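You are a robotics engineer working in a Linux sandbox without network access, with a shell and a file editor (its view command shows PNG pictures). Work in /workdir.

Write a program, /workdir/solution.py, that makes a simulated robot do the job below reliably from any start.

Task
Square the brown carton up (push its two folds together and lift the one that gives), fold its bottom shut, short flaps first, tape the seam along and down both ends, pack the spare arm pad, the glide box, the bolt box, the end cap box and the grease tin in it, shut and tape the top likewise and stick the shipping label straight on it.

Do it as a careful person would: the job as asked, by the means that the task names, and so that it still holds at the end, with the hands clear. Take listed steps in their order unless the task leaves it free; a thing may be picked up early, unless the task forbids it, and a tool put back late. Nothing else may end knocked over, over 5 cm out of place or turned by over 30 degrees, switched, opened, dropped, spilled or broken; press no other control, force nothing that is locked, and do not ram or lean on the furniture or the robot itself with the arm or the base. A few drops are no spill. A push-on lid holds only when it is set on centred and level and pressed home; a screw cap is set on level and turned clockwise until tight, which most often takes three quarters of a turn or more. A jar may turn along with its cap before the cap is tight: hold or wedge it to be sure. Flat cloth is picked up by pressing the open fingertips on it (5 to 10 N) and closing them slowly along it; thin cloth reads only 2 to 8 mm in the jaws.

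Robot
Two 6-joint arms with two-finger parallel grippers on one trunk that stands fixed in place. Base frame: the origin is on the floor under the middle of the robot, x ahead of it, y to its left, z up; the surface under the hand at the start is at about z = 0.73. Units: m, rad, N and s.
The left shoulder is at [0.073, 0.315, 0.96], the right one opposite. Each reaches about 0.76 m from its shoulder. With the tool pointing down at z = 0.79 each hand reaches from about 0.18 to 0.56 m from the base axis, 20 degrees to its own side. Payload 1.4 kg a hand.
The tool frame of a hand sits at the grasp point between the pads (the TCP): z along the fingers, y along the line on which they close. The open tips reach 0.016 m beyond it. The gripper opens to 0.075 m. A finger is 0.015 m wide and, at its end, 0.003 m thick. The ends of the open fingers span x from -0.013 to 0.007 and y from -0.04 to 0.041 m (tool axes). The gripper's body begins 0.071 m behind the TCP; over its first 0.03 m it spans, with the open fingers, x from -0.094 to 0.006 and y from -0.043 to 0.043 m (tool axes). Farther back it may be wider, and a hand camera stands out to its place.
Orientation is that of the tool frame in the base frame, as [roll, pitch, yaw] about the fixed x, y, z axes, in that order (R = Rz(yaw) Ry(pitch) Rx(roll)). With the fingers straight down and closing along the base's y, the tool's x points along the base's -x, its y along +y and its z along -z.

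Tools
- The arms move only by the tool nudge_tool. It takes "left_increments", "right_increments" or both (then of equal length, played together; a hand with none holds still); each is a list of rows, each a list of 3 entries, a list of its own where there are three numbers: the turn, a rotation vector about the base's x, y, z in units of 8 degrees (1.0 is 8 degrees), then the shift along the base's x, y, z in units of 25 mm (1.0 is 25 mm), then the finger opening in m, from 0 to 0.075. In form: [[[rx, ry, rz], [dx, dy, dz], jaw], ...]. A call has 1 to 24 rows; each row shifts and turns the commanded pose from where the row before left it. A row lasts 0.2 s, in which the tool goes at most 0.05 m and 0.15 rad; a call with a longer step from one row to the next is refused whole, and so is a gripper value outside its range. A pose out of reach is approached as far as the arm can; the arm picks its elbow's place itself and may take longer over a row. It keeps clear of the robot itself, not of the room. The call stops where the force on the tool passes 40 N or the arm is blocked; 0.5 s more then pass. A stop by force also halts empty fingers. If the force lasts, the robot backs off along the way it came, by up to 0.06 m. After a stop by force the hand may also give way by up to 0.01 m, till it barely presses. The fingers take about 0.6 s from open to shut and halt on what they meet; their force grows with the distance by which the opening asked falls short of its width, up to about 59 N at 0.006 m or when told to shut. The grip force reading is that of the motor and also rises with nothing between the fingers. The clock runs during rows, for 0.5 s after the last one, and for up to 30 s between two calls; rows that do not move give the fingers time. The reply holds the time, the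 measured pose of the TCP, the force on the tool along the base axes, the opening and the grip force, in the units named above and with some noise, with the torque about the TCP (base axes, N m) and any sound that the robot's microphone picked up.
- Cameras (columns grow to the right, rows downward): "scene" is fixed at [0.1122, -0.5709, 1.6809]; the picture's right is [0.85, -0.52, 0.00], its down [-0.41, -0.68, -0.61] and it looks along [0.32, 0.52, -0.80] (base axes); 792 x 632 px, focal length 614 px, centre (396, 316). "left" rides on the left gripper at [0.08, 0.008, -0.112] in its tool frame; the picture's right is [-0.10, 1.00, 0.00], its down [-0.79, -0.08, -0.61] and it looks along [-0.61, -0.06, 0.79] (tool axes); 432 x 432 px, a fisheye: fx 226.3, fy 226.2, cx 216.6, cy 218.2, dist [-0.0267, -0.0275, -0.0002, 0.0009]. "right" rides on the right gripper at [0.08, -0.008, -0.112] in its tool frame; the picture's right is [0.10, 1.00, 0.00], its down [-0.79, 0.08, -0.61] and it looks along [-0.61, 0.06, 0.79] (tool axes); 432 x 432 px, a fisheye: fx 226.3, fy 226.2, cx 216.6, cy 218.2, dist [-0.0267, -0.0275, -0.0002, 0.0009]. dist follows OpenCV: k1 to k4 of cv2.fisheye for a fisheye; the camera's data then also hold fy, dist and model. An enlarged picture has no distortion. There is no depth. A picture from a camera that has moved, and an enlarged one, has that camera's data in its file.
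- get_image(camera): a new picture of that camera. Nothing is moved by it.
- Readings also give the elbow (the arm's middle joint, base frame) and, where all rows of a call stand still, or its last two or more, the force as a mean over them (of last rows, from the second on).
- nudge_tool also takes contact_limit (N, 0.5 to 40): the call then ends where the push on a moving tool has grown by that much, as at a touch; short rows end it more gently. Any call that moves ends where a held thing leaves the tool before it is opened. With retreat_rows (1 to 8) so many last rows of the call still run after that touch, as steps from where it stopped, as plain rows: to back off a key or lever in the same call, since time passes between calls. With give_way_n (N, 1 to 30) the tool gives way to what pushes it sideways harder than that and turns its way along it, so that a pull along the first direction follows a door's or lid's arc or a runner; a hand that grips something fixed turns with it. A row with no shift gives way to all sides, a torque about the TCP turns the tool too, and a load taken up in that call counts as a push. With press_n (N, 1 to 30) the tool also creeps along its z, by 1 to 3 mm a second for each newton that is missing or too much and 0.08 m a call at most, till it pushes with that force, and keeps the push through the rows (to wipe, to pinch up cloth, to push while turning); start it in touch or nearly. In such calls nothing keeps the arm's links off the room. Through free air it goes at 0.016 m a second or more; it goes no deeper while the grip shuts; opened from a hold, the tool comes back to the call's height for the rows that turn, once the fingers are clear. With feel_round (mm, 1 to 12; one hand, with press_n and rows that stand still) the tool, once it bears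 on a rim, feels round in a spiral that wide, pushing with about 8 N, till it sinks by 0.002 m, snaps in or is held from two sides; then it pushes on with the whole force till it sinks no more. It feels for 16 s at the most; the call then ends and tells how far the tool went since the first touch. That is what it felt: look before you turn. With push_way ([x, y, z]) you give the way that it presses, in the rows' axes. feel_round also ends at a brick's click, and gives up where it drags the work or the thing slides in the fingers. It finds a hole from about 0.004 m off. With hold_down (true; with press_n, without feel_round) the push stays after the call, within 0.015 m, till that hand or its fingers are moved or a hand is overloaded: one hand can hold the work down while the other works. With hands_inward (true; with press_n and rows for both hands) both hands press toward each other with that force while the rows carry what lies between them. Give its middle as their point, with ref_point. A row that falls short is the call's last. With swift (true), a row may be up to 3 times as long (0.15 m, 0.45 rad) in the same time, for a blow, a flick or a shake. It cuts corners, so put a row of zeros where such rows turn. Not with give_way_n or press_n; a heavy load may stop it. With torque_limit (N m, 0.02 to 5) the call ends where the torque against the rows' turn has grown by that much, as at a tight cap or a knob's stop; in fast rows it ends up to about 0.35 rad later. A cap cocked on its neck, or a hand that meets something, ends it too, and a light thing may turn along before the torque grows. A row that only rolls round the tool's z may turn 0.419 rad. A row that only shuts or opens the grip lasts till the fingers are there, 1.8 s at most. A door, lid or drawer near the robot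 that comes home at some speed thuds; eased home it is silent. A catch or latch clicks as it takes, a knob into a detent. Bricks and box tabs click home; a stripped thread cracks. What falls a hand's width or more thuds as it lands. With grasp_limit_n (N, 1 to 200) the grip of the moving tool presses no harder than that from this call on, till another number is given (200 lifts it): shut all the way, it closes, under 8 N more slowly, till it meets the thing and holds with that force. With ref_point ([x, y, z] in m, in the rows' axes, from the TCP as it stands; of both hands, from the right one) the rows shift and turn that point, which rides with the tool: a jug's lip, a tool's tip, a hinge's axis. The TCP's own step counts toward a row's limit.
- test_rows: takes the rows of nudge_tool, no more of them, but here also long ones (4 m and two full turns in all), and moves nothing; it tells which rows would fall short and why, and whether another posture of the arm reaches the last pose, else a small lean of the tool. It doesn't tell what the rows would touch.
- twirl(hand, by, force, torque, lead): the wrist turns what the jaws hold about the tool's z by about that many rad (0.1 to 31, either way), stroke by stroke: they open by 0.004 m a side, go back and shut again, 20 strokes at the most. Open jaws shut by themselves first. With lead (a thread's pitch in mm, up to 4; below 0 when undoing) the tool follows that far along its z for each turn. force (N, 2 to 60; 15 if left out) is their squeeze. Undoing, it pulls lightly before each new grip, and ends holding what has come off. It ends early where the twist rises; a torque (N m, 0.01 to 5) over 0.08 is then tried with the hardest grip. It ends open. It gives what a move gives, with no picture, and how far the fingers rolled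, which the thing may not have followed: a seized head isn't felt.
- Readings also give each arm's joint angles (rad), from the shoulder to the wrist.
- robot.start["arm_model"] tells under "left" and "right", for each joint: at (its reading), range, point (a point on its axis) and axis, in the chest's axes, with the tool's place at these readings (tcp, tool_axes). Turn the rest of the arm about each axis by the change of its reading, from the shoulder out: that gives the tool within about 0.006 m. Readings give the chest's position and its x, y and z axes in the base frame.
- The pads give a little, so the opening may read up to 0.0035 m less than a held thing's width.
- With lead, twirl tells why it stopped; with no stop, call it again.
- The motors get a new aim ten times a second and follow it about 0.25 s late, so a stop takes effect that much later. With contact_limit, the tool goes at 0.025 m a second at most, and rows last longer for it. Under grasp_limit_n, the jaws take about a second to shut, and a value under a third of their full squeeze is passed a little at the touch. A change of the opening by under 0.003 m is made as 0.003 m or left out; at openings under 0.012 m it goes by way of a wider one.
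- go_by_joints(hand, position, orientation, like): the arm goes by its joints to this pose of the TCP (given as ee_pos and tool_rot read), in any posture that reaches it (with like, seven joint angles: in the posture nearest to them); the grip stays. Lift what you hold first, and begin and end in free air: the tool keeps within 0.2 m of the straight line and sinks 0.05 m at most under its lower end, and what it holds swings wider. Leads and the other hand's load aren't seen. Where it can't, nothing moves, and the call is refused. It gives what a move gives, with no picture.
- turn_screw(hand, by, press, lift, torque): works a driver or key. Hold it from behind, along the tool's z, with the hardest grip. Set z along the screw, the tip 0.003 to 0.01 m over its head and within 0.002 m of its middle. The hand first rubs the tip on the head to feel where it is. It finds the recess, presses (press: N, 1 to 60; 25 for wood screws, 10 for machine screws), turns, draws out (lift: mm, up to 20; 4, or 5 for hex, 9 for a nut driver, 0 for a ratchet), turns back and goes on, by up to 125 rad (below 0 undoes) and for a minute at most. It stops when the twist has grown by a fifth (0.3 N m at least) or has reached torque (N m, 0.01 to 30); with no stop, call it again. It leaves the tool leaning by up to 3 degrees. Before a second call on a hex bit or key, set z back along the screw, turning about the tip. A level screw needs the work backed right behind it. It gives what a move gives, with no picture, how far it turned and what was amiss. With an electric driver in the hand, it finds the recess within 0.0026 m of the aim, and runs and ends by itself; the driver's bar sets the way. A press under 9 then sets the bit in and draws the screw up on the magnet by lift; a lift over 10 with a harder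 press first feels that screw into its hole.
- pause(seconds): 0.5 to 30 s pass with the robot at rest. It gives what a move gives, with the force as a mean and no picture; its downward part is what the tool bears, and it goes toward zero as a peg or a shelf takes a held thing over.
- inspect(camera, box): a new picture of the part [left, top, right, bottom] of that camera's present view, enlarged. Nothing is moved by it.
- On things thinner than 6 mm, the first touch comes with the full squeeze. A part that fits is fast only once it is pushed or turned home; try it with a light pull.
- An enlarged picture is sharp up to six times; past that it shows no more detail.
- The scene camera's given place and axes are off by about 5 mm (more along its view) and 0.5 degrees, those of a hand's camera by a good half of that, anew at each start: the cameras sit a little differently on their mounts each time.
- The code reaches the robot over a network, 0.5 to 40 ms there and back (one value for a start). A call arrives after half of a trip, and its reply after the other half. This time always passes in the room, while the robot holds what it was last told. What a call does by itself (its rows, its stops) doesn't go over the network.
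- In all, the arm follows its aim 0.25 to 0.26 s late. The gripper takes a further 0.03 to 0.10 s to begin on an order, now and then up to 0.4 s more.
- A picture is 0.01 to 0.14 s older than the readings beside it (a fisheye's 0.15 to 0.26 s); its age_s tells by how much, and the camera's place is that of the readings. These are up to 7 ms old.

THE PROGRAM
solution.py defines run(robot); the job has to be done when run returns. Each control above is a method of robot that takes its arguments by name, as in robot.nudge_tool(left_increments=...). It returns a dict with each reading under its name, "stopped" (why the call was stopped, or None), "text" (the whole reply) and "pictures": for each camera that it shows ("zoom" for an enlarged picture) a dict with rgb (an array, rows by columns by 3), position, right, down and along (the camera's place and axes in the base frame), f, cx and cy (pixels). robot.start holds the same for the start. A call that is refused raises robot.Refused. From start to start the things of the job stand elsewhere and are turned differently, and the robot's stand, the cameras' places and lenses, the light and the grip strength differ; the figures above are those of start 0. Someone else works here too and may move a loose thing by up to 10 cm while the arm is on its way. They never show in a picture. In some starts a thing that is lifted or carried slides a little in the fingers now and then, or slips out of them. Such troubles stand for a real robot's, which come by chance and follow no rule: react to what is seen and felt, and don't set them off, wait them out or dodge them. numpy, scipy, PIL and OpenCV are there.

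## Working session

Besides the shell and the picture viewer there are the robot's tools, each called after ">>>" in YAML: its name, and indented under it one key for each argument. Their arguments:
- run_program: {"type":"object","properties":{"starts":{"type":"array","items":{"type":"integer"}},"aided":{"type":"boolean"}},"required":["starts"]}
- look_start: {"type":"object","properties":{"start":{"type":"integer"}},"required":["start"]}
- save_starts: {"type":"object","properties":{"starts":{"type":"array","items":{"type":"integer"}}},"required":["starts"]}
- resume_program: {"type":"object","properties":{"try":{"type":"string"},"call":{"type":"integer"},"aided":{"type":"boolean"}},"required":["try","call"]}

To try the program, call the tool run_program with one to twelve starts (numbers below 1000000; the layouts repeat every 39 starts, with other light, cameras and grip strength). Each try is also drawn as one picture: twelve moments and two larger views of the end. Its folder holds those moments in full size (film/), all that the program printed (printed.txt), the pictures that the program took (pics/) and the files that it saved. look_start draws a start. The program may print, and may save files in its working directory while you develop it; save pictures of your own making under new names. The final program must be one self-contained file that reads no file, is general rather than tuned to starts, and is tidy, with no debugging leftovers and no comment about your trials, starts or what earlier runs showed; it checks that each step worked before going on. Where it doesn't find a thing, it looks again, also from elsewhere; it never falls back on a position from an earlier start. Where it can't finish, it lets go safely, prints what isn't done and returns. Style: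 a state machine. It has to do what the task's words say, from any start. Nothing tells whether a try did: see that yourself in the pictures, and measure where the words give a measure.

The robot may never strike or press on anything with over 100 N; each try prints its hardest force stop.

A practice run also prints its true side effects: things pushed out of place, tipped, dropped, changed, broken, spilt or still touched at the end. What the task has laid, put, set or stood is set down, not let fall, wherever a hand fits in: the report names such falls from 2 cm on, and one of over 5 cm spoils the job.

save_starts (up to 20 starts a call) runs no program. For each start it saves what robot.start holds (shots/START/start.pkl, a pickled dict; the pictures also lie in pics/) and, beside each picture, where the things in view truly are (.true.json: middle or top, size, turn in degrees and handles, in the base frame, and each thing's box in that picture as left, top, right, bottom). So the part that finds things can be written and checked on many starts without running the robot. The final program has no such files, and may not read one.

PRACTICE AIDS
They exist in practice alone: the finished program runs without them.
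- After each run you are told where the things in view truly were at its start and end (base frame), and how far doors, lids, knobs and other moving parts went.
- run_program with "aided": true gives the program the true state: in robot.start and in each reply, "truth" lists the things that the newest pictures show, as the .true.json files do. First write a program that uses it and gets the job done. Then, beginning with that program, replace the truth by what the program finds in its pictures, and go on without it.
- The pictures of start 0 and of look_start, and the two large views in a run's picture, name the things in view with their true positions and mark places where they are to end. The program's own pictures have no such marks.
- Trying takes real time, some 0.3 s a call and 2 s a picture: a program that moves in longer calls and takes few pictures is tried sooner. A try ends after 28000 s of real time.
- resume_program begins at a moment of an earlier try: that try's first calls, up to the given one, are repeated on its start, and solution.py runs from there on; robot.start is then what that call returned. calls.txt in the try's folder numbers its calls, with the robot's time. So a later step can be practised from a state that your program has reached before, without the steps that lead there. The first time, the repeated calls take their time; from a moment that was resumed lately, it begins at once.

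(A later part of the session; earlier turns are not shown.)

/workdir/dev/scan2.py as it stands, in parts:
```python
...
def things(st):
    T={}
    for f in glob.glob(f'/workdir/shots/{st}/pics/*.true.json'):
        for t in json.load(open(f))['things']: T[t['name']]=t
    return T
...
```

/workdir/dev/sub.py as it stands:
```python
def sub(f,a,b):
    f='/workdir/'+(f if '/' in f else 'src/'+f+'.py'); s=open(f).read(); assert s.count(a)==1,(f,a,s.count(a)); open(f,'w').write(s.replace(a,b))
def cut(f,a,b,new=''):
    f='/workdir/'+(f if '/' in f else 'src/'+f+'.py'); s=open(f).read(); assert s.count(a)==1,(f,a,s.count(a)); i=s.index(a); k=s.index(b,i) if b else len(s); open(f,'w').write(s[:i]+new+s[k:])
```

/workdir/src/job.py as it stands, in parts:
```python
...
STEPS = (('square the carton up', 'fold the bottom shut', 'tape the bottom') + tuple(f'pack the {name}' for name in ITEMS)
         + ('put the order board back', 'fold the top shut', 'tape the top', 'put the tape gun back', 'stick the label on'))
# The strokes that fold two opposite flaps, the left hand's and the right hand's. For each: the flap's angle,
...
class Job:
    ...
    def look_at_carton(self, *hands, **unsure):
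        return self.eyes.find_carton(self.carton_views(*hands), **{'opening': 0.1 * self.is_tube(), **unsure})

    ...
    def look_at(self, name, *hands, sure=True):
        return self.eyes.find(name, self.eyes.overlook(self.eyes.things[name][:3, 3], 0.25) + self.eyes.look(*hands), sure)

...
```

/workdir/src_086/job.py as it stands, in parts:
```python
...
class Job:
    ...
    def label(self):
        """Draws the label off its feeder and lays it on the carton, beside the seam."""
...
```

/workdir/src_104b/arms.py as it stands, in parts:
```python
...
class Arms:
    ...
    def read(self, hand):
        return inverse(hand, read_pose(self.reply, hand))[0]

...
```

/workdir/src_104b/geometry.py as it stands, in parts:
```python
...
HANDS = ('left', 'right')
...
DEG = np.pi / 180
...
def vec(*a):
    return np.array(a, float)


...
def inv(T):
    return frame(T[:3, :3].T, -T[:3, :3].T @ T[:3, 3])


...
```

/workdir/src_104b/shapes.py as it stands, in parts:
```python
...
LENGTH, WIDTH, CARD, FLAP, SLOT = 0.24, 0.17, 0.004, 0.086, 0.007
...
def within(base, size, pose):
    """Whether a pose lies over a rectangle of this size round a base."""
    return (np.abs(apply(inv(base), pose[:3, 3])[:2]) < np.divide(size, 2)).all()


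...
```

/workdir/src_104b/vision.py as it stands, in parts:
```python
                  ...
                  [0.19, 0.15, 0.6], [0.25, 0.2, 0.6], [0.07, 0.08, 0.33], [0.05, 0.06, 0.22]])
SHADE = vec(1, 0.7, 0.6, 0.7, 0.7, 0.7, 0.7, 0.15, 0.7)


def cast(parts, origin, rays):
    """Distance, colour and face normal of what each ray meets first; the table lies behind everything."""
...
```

```bash
cd /workdir && sed -n '/def stand_up/,/def tape(self)/p' solution.py; sed -n '/def lay_gun/,/def fetch_board/p' solution.py; sed -n '/def turn_carton/,$p' solution.py
```

```text
    def stand_up(self):
        """Takes the tube by its two short bottom flaps and stands it at the station, bottom up."""
        arms, carton, end = self.arms, self.eyes.carton, self.station()
        slopes = dict(left=26, right=26)

        def ready(hand, back):
            return raised(pinch(hand, carton.middle(), carton.opening, slopes[hand], -back), 0.04)

        backs = {h: arms[h].easiest(lambda back: ready(h, back), (0.018, 0.014, 0.01, 0.006), 0.07) for h in HANDS}
        carton = self.go_to_carton({h: ready(h, backs[h]) for h in HANDS}, dict(left=0.04, right=0.04), opening=0.1)
        for depth in (0.01 - min(backs.values()), PINCH_DEPTH):
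            arms.move({h: pinch(h, carton.middle(), carton.opening, slopes[h], depth) for h in HANDS}, 0.012)
            arms.settle(*HANDS)
        start = level(*carton.middle()[:2, 3], heading(carton.place))

        def hold(hand, angle, lift, slope=None):
            return pinch(hand, tipped(start, end, angle, lift), np.pi / 2, slopes[hand] if slope is None else slope)

        def carry(stages):
            arms.move({h: [hold(h, *stage) for stage in stages] for h in HANDS})
            if min(map(arms.opening, HANDS)) < 0.001:
                raise Trouble('a flap slipped out of the jaws')

        arms.stay(5, jaws=SHUT, grasp_limit_n=20)
        carry([(a, 0.015) for a in range(4, 45, 4)] + [(48, 0.008), (50, 0)])
        for hand in HANDS:
            arms.stay(2, jaws={hand: 0.016})
            slopes[hand] = arms[hand].easiest(lambda s: [hold(hand, a, 0.01, s) for a in (50, 80, 90)],
                                              sorted(range(-40, 28, 4), key=lambda s: abs(s + 24)))
            arms.move({hand: hold(hand, 50, 0)})
            arms.stay(4, jaws={hand: 0})
        carry([(a, min(0.014, (a - 46) / 1000)) for a in range(54, 91, 4)] + [(90, 0.003)])
        arms.stay(2, jaws=dict(left=0.03, right=0.03))
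        arms.move({h: arms[h].above(arms[h].goal, 0.04) for h in HANDS})
        self.expect(place=end, stance=ON_FLAPS, opening=np.pi / 2)
        self.look_at_carton(*HANDS)
        return 'fold_short'

    def bend(self, short, at, centre, strokes):
        """Pushes the short or the long flaps through strokes, with fingertips at(hand, angle, reach), and feels them go."""
        arms, bent = self.arms, self.bent[short].copy()
        for a, b in zip(strokes, strokes[1:]):
            angles, reaches, forces = np.linspace(a, b, int(max(np.abs(b - a)[:, 0].max(), 12) / 4.5) + 1)[1:].T
            # A flap that was bent before pushes back only past the angle that it has kept.
            angles = np.maximum(angles, bent[:, None] * (KEPT_BEND + (1 - KEPT_BEND) * forces / strokes[..., 2].max()))
            arms.play({h: [at(h, *row) for row in zip(angles[i], reaches[i])] for i, h in enumerate(HANDS)}, rest=0,
                      pushes={h: -forces[i, :, None] * (np.outer(SIDE[h] * np.cos(angles[i] * DEG), centre[:3, short])
                                                        + np.outer(np.sin(angles[i] * DEG), Z)) for i, h in enumerate(HANDS)})
            angle, reach = np.transpose([flap_under(h, centre, short, arms.tip(h)) for h in HANDS])
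            if (reach < 0.6 * b[:, 1]).any() or (angle < b[:, 0] - 25).any():
                raise Trouble("a flap doesn't give")
            if (angle > angles[:, -1] + 15).any():
                raise Trouble('a fingertip has lost its flap')
            self.bent[short] = np.maximum(self.bent[short], np.minimum(angle, b[:, 0]) - 5)
        return angle

    def look_at_flaps(self, unsure):
        """Finds the carton's flaps as they stay bent, from near and with the arms drawn back. Returns the long ones' angles."""
        (back, front), (left, right) = np.minimum(KEPT_BEND * self.bent, 90)
        self.expect(flaps=vec(front, left, back, right) * DEG)
        views = self.carton_views(*HANDS)
        self.park(*HANDS)
        views += self.carton_views(*HANDS)
        self.eyes.find_carton(views, opening=0.03, flaps=unsure)
        angles = vec(*(self.eyes.find_long_flap(i, views) for i in (2, 0))) / DEG
        self.bent[0] = angles / KEPT_BEND
        return angles

    def fold_short(self):
        """Folds the short flaps in, and keeps them bent well past flat till they hardly spring back."""
        self.slide(self.station(), 1.5)
        arms, centre = self.arms, self.eyes.carton.centre()

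        def at(hand, angle, reach, *off):
            return arms[hand].eased(lambda lean: arms[hand].unrolled(on_short_flap(hand, centre, angle, reach, lean, *off)))

        centre = self.go_to_carton({h: at(h, 0, 0.1, 0.028) for h in HANDS}, SHUT, opening=0.05).centre()
        arms.move({h: at(h, 0, 0.068, 0.02) for h in HANDS}, 0.015)
        reached, aims = self.bend(1, at, centre, SHORT_STROKES), vec(140, 140)
        for _ in range(2):
            aims += np.clip(151 - reached, 0, 10)
            arms.play({h: [at(h, aim, 0.056)] * 3 for h, aim in zip(HANDS, aims)})
            reached = vec(*(flap_under(h, centre, 1, arms.tip(h))[0] for h in HANDS))
            if reached.min() > 147:
                break
        if reached.min() < 140:
            raise Trouble("a short flap doesn't go far enough")
        arms.wait(30)
        arms.play({h: [at(h, a, 0.058) for a in range(140, 59, -10)] for h in HANDS}, pushes={h: 0 * Z for h in HANDS})
        arms.move({h: arms[h].above(arms[h].goal, 0.06) for h in HANDS})
        self.bent[1] = reached
        self.look_at_flaps(0.05)
        return 'fold_long'

    def fold_long(self):
        """Folds the long flaps by turns, and creases them."""
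        self.slide(self.station(), 2.5)
        arms, centre = self.arms, self.eyes.carton.centre()

        def at(hand, angle, reach, *off):
            return arms[hand].eased(lambda lean: on_long_flap(hand, centre, angle, reach, lean, *off))

        back, front = np.minimum(KEPT_BEND * self.bent[0] + 3, 0)
        goals = dict(left=at('left', back, 0.075, 0.025), right=at('right', front, 0.052, 0.025))
        centre = self.go_to_carton(goals, SHUT, flaps=0.05).centre()
        arms.move(dict(left=at('left', 0, 0.075, 0.02), right=at('right', 0, 0.052, 0.02)))
        if self.bend(0, at, centre, LONG_STROKES).min() < 84:
            raise Trouble("a long flap doesn't go flat")
        arms.wait(15)
        arms.move({h: [shift(SIDE[h] * out * centre[:3, 0] + up * Z) @ arms[h].goal for out, up in ((0.015, 0.04), (0.03, 0.08))]
                   for h in HANDS}, pushes={h: 0 * Z for h in HANDS})
        if self.look_at_flaps(0.1).min() < 35:
            raise Trouble('a long flap got away from under the fingertips')
        self.done.add(f'fold the {self.end()} shut')
        return 'tape'

    def tape(self):
    def lay_gun(self):
        """Lays the gun on its board, ready to be taken either way round."""
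        self.move_gun(self.gun_rest())
        self.look_at_carton('left', flaps=0.1)
        if self.tries['tape']:
            return 'tape'
        return 'turn_over' if self.end() == 'bottom' else 'turn_carton'

    def turn_over(self):
        """Lifts the carton by two points below its middle, so that it swings bottom down, and sets it down."""
        arms, eyes = self.arms, self.eyes
        grip, high = CREASES[0] + FLAP - PIVOT, 0.178
        goal = self.station()
        self.slide(goal, 2.5)
        tips = self.clasp(grip, goal, high)
        place = eyes.carton.place
        arms.stay(3, pushes=self.inward(10))
        arms.move({h: [tips(h, place, grip + 0.024), tips(h, goal, grip + 0.044, 0, 10)] for h in HANDS}, 0.012)
        arms.move({h: tips(h, goal, high, 0, 15) for h in HANDS}, 0.008)
        for twist in (10, 10, 15, 0):
            arms.wait(8)
            if eyes.lean(LID + PIVOT, self.carton_views(*HANDS)) < 33 * DEG or not twist:
                break
            # Fingertips that twist against each other don't hold the carton back by their friction.
            for by in (twist, 0, 0):
                arms.move({h: tips(h, goal, high, 0, 15 - SIDE[h] * by) for h in HANDS}, pushes=self.inward(10))
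        if np.linalg.norm(arms.tip('left') - arms.tip('right')) < WIDTH - 0.015:
            raise Trouble('the carton slipped out of the hands')
        arms.move({h: tips(h, goal, 0.12, 0, 15) for h in HANDS}, 0.012)
        arms.move({h: tips(h, goal, LID + PIVOT - 0.003, 0, 15) for h in HANDS}, 0.008)
        self.unclasp()
        self.expect(place=goal)
        if not self.is_upright():
            raise Trouble("the carton didn't turn over")
        return 'fetch_board'

    def is_upright(self):
        """Finds the carton with its bottom taped, and tells whether it stands on that."""
        eyes, views = self.eyes, self.carton_views(*HANDS)
        upright = eyes.carton._replace(stance=ON_BOTTOM, flaps=np.zeros(4))
        inverted = upright._replace(stance=ON_FLAPS, flaps=np.full(4, np.pi / 2))
        place = eyes.find_carton(views, [upright, inverted]).place
        if eyes.tape_on_top(views):
            eyes.carton = inverted._replace(place=place)
            return False
        eyes.find_carton(views, [upright._replace(place=place)], 0.05, 0.05)
        self.bent, self.stuck = np.zeros((2, 2)), set()
        return True

    def fetch_board(self):
    def turn_carton(self):
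        """Turns the carton's seam toward the robot, as the label will lie in the hand."""
        y = np.clip(self.corridor(0.48)[1, 3], -0.06, 0.04)
        self.slide(level(0.48, y, (98 + 100 * y) * DEG))
        self.park('left')
        return 'return_gun'

    def return_gun(self):
        """Turns the gun back to how it lay."""
        self.move_gun(self.home['gun'], [CARRYING_GRIP])
        self.done.add('put the tape gun back')
        return 'draw_label'

    def draw_label(self):
        """Pinches the label's free end and draws it off its feeder."""
        arms, eyes, label = self.arms, self.eyes, self.eyes.things['label']
        slope = max((20, 28, 36, 44), key=lambda slope: min(0.1, *(
            arms['right'].ease(on_label(label, back, -0.01, slope), eyes.parts('label')) for back in (0, 0.045))))

        def at(back, up):
            return on_label(label, back, up, slope)

        self.travel(dict(right=at(0.045, 0.015)), dict(right=0.03))
        label = self.look_at('label', 'right')
        for back in (0.03, 0.0):
            arms.move(dict(right=at(back, -0.02 * np.sin(slope * DEG))), 0.01)
            arms.settle('right')
        arms.stay(5, jaws=dict(right=0), grasp_limit_n=20)
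        arms.move(dict(right=[at(0.02, 0.012), at(0.04, 0.035)]), 0.008)
        arms.move(dict(right=at(0.04, 0.1)))
        views = eyes.overlook(label[:3, 3], 0.2) + eyes.look('right')
        if eyes.adjust(SHAPES['label'], label, (0.005, 0.005, 0, 0, 0, 0.05), views, 'label')[1] > WELL_MET:
            raise Trouble('the jaws missed the label')
        arms['right'].held = held = Held('label', inv(on_label(np.eye(4), 0, 0, 0)), cover(SHAPES['label'][0]), 0, 0)
        self.home['label'] = at(0, 0) @ held.pose
        return 'lay_label'

    def lay_label(self):
        """Lays the label on the carton beside the seam, and lets go of it once the other hand holds it down."""
        arms, eyes = self.arms, self.eyes

        def spot():
            return eyes.carton.centre() @ shift(-0.044, 0, LID) @ turn(-np.pi / 2 * Z)

        def at(back, up):
            return on_label(spot() @ trim, back, up, 28)

        def tip(aside, up):
            return arms['left'].eased(lambda lean: slanted('left', spot(), (0.03, aside, up), lean, 40, Y))

        trim = np.eye(4)
        self.go_to_carton(dict(left=tip(0.06, 0.07), right=at(0, 0.085)), SHUT)
        for last in (False, True):
            arms.move(dict(right=at(-0.018, 0.06)), 0.015)
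            arms.settle('right')
            arms.move(dict(right=[at(-0.006, 0.03), at(0, 0.001)]), 0.008)
            views = eyes.overlook(spot()[:3, 3], 0.15) + eyes.look('left')
            label, met = eyes.adjust(LABEL_AHEAD, spot(), (0.012, 0.012, 0.002, 0, 0, 0.12), views, 'label', NEAR_SPREADS)
            if last or met < BARELY_MET or pieces_between(label, spot(), 0.016, 5 * DEG) == 1:
                break
            trim = inv(level(*label[:2, 3], heading(label), spot()[2, 3])) @ spot()
            arms.move(dict(right=[at(-0.006, 0.03), at(-0.018, 0.06)]), 0.008)
            self.look_at_carton(*HANDS)
        arms.move(dict(left=[tip(0, 0.03), tip(0, 0.012), tip(0, -0.002)]), 0.015)
        arms.stay(3, pushes=dict(left=-6 * Z))
        eyes.things['label'], arms['right'].held = spot(), None
        arms.stay(3, jaws=dict(right=0.008))
        arms.move(dict(right=[at(0.03, 0.003), at(0.04, 0.05)]), 0.008)
        arms.move(dict(left=[tip(0, 0.015), tip(0.03, 0.07)]), pushes=dict(left=0 * Z))
        self.park('left')
        return 'press_label'

    def press_label(self):
        """Presses the label down from end to end, and checks that it sits straight."""
        arms, eyes = self.arms, self.eyes

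        def tips(along, height):
            return arms['right'].eased(lambda lean: slanted('right', eyes.things['label'], (along, 0, height), lean, 0))

        self.travel(dict(right=tips(0, 0.06)), dict(right=0.045))
        with suppress(Trouble):
            self.look_at('label', 'right')
        for along in (0, 0.042, -0.042):
            arms.move(dict(right=[tips(along, 0.015), tips(along, -0.002)]), 0.015)
            arms.stay(3, pushes=dict(right=-8 * Z))
            arms.move(dict(right=tips(along, 0.015)), pushes=dict(right=0 * Z))
        self.park(*HANDS)
        if abs((inv(self.look_at_carton(*HANDS).place) @ eyes.things['label'])[0, 0]) > np.sin(10 * DEG):
            print("The label doesn't sit straight.")
        self.done.add('stick the label on')
        return None

    def let_go(self):
        """Takes the pushes off, lets go of all but a thing that is still held, and draws the hands back."""
        arms, eyes = self.arms, self.eyes
        with suppress(Trouble):
            arms.ease_off(*HANDS)
        arms.wait(1)
        for hand, arm in arms.arm.items():
            if arm.held and abs(arms.opening(hand) - arm.held.width) > 0.008:
                pose = arms.pose(hand) @ arm.held.pose
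                eyes.things[arm.held.name] = level(*pose[:2, 3], heading(pose), TABLE + BOARD)
                eyes.missing.add(arm.held.name)
                arm.held = None
            arm.point = TIP * Z
        with suppress(Trouble):
            arms.stay(3, jaws={h: arms[h].jaw if arms[h].held else min(arms.opening(h) + 0.012, 0.075) for h in HANDS})
        for hand, arm in arms.arm.items():
            if pieces_between(arm.goal, park(hand), 0.03, 0.3) > 1:
                back = arm.eased(lambda way: arm.above(arm.goal @ shift(0, 0, -way), 0.015), (0.03, 0.02, 0.01, 0), 0.06)
                with suppress(Trouble):
                    arms.move({hand: [back, arm.above(back, 0.07)]}, 0.02)

    def search(self, name):
        """Looks for a thing from several places, and farther round."""
        eyes = self.eyes
        x, y, _ = eyes.things[name][:3, 3]
        hand = 'left' if y > 0 else 'right'
        views = eyes.overlook(vec(x, y, TABLE), 0.35) + eyes.look(hand)
        for aside in () if self.arms[hand].held else (0.08, -0.08):
            point = (np.clip(x, 0.33, 0.45), SIDE[hand] * np.clip(abs(y) + aside, 0.1, 0.5), 0.99)
            self.travel({hand: self.arms[hand].eased(lambda lean: slanted(hand, np.eye(4), point, 14 + lean, 0))}, {hand: 0.075})
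            views += eyes.overlook(vec(x, y, TABLE), 0.35) + eyes.look(hand)
        eyes.find(name, views, sure=False, reach=0.22)

    def recover(self):
        """After trouble: gets the hands clear, finds how things stand now, and goes on from there."""
        eyes, state = self.eyes, self.failed
        self.let_go()
        self.park(*HANDS)
        if state == 'survey':
            return state
        for name in sorted(eyes.missing):
            self.search(name)
        if state in ('centre', 'squeeze', 'square_up', 'stand_up'):
            return self.take_stock()
        if state == 'turn_over':
            return 'fetch_board' if self.is_upright() else state
        if state in ('fold_short', 'fold_long'):
            self.look_at_flaps(0.15)
        self.look_at_carton(*HANDS, flaps=0.15)
        if state == 'pack' and not self.arms['left'].held:
            return self.count_load('fetch_board')
        return 'lay_gun' if state in ('tape', 'return_gun') else state

    def take_stock(self):
        """Finds how far the carton has been opened, and names the step that comes next."""
        carton = self.eyes.carton
        guesses = [carton._replace(stance=LYING, opening=a * DEG) for a in (2, 20, 45, 70, 90)]
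        if self.failed == 'stand_up':
            guesses.append(Carton(self.station(), ON_FLAPS, np.pi / 2, np.zeros(4)))
        carton = self.look_at_carton(*HANDS, guesses=guesses, opening=0.15)
        if carton.stance == ON_FLAPS or carton.opening >= 60 * DEG:
            self.done.add('square the carton up')
            return 'stand_up' if carton.stance == LYING else 'fold_short'
        if carton.opening >= 10 * DEG:
            return 'square_up'
        self.expect(opening=FLAT)
        return 'centre'

    def give_up(self):
        """Sets down what the hands hold where it came from, and takes them away."""
        self.let_go()
        for hand, arm in self.arms.arm.items():
            if arm.held:
                name = arm.held.name
                place = self.gun_rest() if name == 'gun' else self.home[name]
                self.travel({hand: arm.above(place @ inv(arm.held.pose), 0.05)})
                self.put(hand, place, 0.02)
                self.arms.move({hand: arm.above(arm.goal, 0.08)})
        self.park(*HANDS)


def run(robot):
    job, state = Job(robot), 'survey'
    while state:
        try:
            following = getattr(job, state)()
            job.tries[state] = 0
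        except Trouble as trouble:
            print(f'{state}: {trouble}')
            job.tries[state] += 1
            job.failed = job.failed if state == 'recover' else state
            following = None if state == 'give_up' else 'give_up' if job.tries[state] > RETRIES else 'recover'
        state = following
    undone = [step for step in STEPS if step not in job.done]
    print('Not done: ' + ', '.join(undone) + '.' if undone else 'The job is done.')
```

```bash
cd /workdir && sed -n '/def press_label/,/def let_go/p' src/job.py; sed -n '/^def run/,$p' src/job.py; for r in runs/10[45]*; do dev/g $(basename $r) "== press_label" 150 | grep "label at\|carton met" | cut -c1-120; done; cat dev/build.py
```

```text
    def press_label(self):
        """Presses the label down from end to end, and checks that it sits straight."""
        arms, eyes = self.arms, self.eyes

        def tips(along, height):
            return arms['right'].eased(lambda lean: slanted('right', eyes.things['label'], (along, 0, height), lean, 0))

        self.travel(dict(right=tips(0, 0.06)), dict(right=0.045))
        with suppress(Trouble):
            self.look_at('label', 'right')
        for along in (0, 0.042, -0.042):
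            arms.move(dict(right=[tips(along, 0.015), tips(along, -0.002)]), 0.015)
            arms.stay(3, pushes=dict(right=-8 * Z))
            arms.move(dict(right=tips(along, 0.015)), pushes=dict(right=0 * Z))
        self.park(*HANDS)
        if abs((inv(self.look_at_carton(*HANDS).place) @ eyes.things['label'])[0, 0]) > np.sin(10 * DEG):
            print("The label doesn't sit straight.")
        self.done.add('stick the label on')
        return None

    def let_go(self):
def run(robot):
    job, state = Job(robot), 'survey'
    job, state = spy(job, state)  # dev
    while state:
        try:
            following = getattr(job, state)()
            job.tries[state] = 0
        except Trouble as trouble:
            print(f'{state}: {trouble}')
            peek('TROUBLE %s %s' % (state, trouble))  # dev
            job.tries[state] += 1
            job.failed = job.failed if state == 'recover' else state
            following = None if state == 'give_up' else 'give_up' if job.tries[state] > RETRIES else 'recover'
        state = following
        state = mark(state)  # dev
    undone = [step for step in STEPS if step not in job.done]
    print('Not done: ' + ', '.join(undone) + '.' if undone else 'The job is done.')
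906 find met [0.63] label at 0.473 -0.101 0.838 -0 err -2.2 -0.6 3.5 mm 0.4 deg
919 carton met [0.65] at 0.475 -0.049 91 open 92 flaps 93/90/91/90 err [-0.3 2.2 1. ] -0.5 tilt 0 open 88.8 bot 90/90/90
812 find met [0.45] label at 0.482 -0.093 0.838 5 err -0.3 -1.7 2.6 mm 0.2 deg
825 carton met [0.62] at 0.478 -0.045 95 open 92 flaps 93/90/90/90 err [-0.3 2. 1. ] -1.0 tilt 0 open 88.6 bot 90/90/90/
790 find met [0.61] label at 0.480 -0.103 0.837 1 err -2.5 -1.1 2.2 mm 0.2 deg
803 carton met [0.68] at 0.485 -0.057 93 open 92 flaps 93/90/92/90 err [0. 1.5 0.5] -0.4 tilt 0 open 88.6 bot 90/90/90/9
855 find met [0.64] label at 0.479 -0.095 0.837 4 err -0.9 -1.5 1.7 mm 0.2 deg
868 carton met [0.67] at 0.477 -0.046 94 open 92 flaps 91/90/87/90 err [0.6 2.4 0.9] -0.2 tilt 0 open 87.7 bot 90/90/90/
800 find met [0.41 0.43] label at 0.495 -0.109 0.838 2 err -0.9 -1.3 2.6 mm 0.2 deg
813 carton met [0.68] at 0.482 -0.057 94 open 92 flaps 92/90/91/90 err [-0.8 3.1 1. ] -0.2 tilt 0 open 88.7 bot 90/90/90
808 find met [0.30 0.30] label at 0.481 -0.078 0.838 3 err 0.6 -0.9 3.0 mm 0.6 deg
821 carton met [0.62] at 0.476 -0.030 93 open 92 flaps 91/90/90/90 err [0.1 1. 0.9] -0.6 tilt 0 open 88.6 bot 90/90/90/9
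814 find met [0.46] label at 0.479 -0.036 0.837 6 err -1.5 -0.1 2.5 mm 0.4 deg
827 carton met [0.62] at 0.473 0.017 98 open 91 flaps 92/90/92/90 err [-0.8 5.4 0.9] 0.5 tilt -0 open 88.6 bot 90/90/90/
816 find met [0.47] label at 0.477 -0.097 0.838 4 err -1.8 -1.2 3.2 mm 0.3 deg
829 carton met [0.70] at 0.477 -0.049 94 open 92 flaps 91/90/91/90 err [0.2 2.9 0.9] 0.2 tilt 0 open 87.7 bot 90/90/90/9
809 find met [0.62] label at 0.484 -0.097 0.837 4 err -0.4 -2.8 2.0 mm -0.5 deg
822 carton met [0.73] at 0.482 -0.050 93 open 92 flaps 92/90/91/90 err [-0.3 1.8 0.8] -0.5 tilt 0 open 88.6 bot 90/90/90
821 find met [0.55] label at 0.487 -0.011 0.838 11 err 2.1 -1.9 3.4 mm 0.7 deg
834 carton met [0.70] at 0.470 0.046 102 open 92 flaps 94/90/90/90 err [-0.7 5.4 1. ] -0.1 tilt -0 open 88.6 bot 90/90/9
828 find met [0.60] label at 0.475 -0.037 0.838 8 err -3.9 -1.3 3.3 mm 0.1 deg
841 carton met [0.62] at 0.473 0.014 98 open 91 flaps 93/90/92/90 err [-1.9 1.5 1. ] -0.7 tilt -0 open 88.7 bot 90/90/90
882 find met [0.54] label at 0.478 -0.029 0.837 7 err -0.1 -2.8 1.5 mm 0.2 deg
895 carton met [0.66] at 0.473 0.017 99 open 92 flaps 93/90/92/90 err [0.6 0.6 0.9] -0.2 tilt -0 open 88.6 bot 90/90/90/
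821 find met [0.31 0.31] label at 0.491 -0.034 0.838 9 err 5.8 -7.7 3.4 mm -0.8 deg
834 carton met [0.64] at 0.473 0.021 100 open 93 flaps 92/90/92/90 err [1. 2.8 1. ] -0.5 tilt 0 open 88.6 bot 90/90/90/9
861 find met [0.63] label at 0.479 -0.037 0.836 10 err -0.1 -1.8 0.4 mm 0.8 deg
874 carton met [0.71] at 0.474 0.014 100 open 91 flaps 92/89/92/90 err [-0.4 1.3 1. ] 0.1 tilt 0 open 88.6 bot 90/90/90/
964 find met [0.34 0.34] label at 0.484 -0.056 0.838 3 err 5.5 0.9 3.3 mm 0.4 deg
977 carton met [0.71] at 0.476 -0.013 93 open 92 flaps 93/90/93/91 err [0.6 0.7 1. ] -0.4 tilt 0 open 88.5 bot 90/90/90/
"""build.py final | build.py [stop=STATE] [resume=RUN:STATE] [NAME=python] [extra=file]"""
import sys,glob,pickle,base64,os
R='/workdir/'; args=dict(a.split('=',1) for a in sys.argv[1:] if '=' in a)
src=''.join(open(R+'src/%s.py'%f).read() for f in('head','geometry','shapes','body','vision','arms','eyes','poses','job') if os.path.exists(R+'src/%s.py'%f))
if 'final' in sys.argv: src=''.join(l for l in src.splitlines(True) if not l.rstrip().endswith('# dev'))
else:
    src+=open(R+'dev/common.py').read()+open(R+'dev/spy.py').read()+'STOP=%r\nSTATE=None\n'%args.pop('stop',None)
    if 'resume' in args:
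        run,name=args.pop('resume').split(':'); run=glob.glob(R+'runs/%s*'%run)[0]; st=pickle.load(open(run+'/marks.pkl','rb'))[name]
        src+='STATE=pickle.loads(base64.b64decode(%r))\n'%base64.b64encode(pickle.dumps(st)); src+='array=np.array;METAS=%r\n'%{c:{k:v for k,v in p.items() if k!='rgb'}|{'shape':p['rgb'].shape} for c,p in pickle.load(open(R+'shots/%s/start.pkl'%run.split('start')[-1],'rb'))['pictures'].items()}; print('resume',os.path.basename(run),'call',st['n'])
    if 'extra' in args: src+=open(args.pop('extra')).read()
    src+=''.join('%s=%s\n'%kv for kv in args.items())
compile(src,'solution.py','exec'); open(R+'solution.py','w').write(src)
```

```bash
cd /workdir && cat > /tmp/e.py <<'EOF'
exec(open('/workdir/dev/sub.py').read())
sub('job', """        if abs((inv(self.look_at_carton(*HANDS).place) @ eyes.things['label'])[0, 0]) > np.sin(10 * DEG):
            print("The label doesn't sit straight.")
        self.done.add('stick the label on')
""", """        place, label = self.look_at_carton(*HANDS).place, self.look_at('label', 'right')
        if within(place, (WIDTH, LENGTH), label) and abs(place[:3, 0] @ label[:3, 0]) < np.sin(10 * DEG):
            self.done.add('stick the label on straight')
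""")
sub('job', """'put the tape gun back', 'stick the label on'))""", """'put the tape gun back', 'stick the label on straight'))""")
sub('job', """        except Trouble as trouble:
            print(f'{state}: {trouble}')
""", """        except (Trouble, *FAILED_FITS) as trouble:
            print(f'{state}: {trouble}')
""")
sub('vision', """SHADE = vec(1, 0.7, 0.6, 0.7, 0.7, 0.7, 0.7, 0.15, 0.7)
""", """SHADE = vec(1, 0.7, 0.6, 0.7, 0.7, 0.7, 0.7, 0.15, 0.7)
# What a fit ends in when the pictures give it nothing to go by.
FAILED_FITS = (ValueError, IndexError, cv2.error)
""")
EOF
python3 /tmp/e.py; python3 dev/build.py; dev/dd 3 8 >/dev/null; dev/df 3 8; cat /tmp/dry_3.txt | tail -2; awk 'length>140' src/*.py | grep -v "# dev" | wc -l
```

```text
3 draw_label around r -0.000@851 label
3 lay_label around l -0.000@895 label; around r 0.003@895 label; arms -0.022@891
8 draw_label around r -0.000@851 label
8 lay_label around l -0.000@895 label; around r 0.003@895 label; arms -0.022@891
3 lay_label around l -0.000@895 label; around r 0.003@895 label; arms -0.022@891
3 calls 471 rows 2938
0
```

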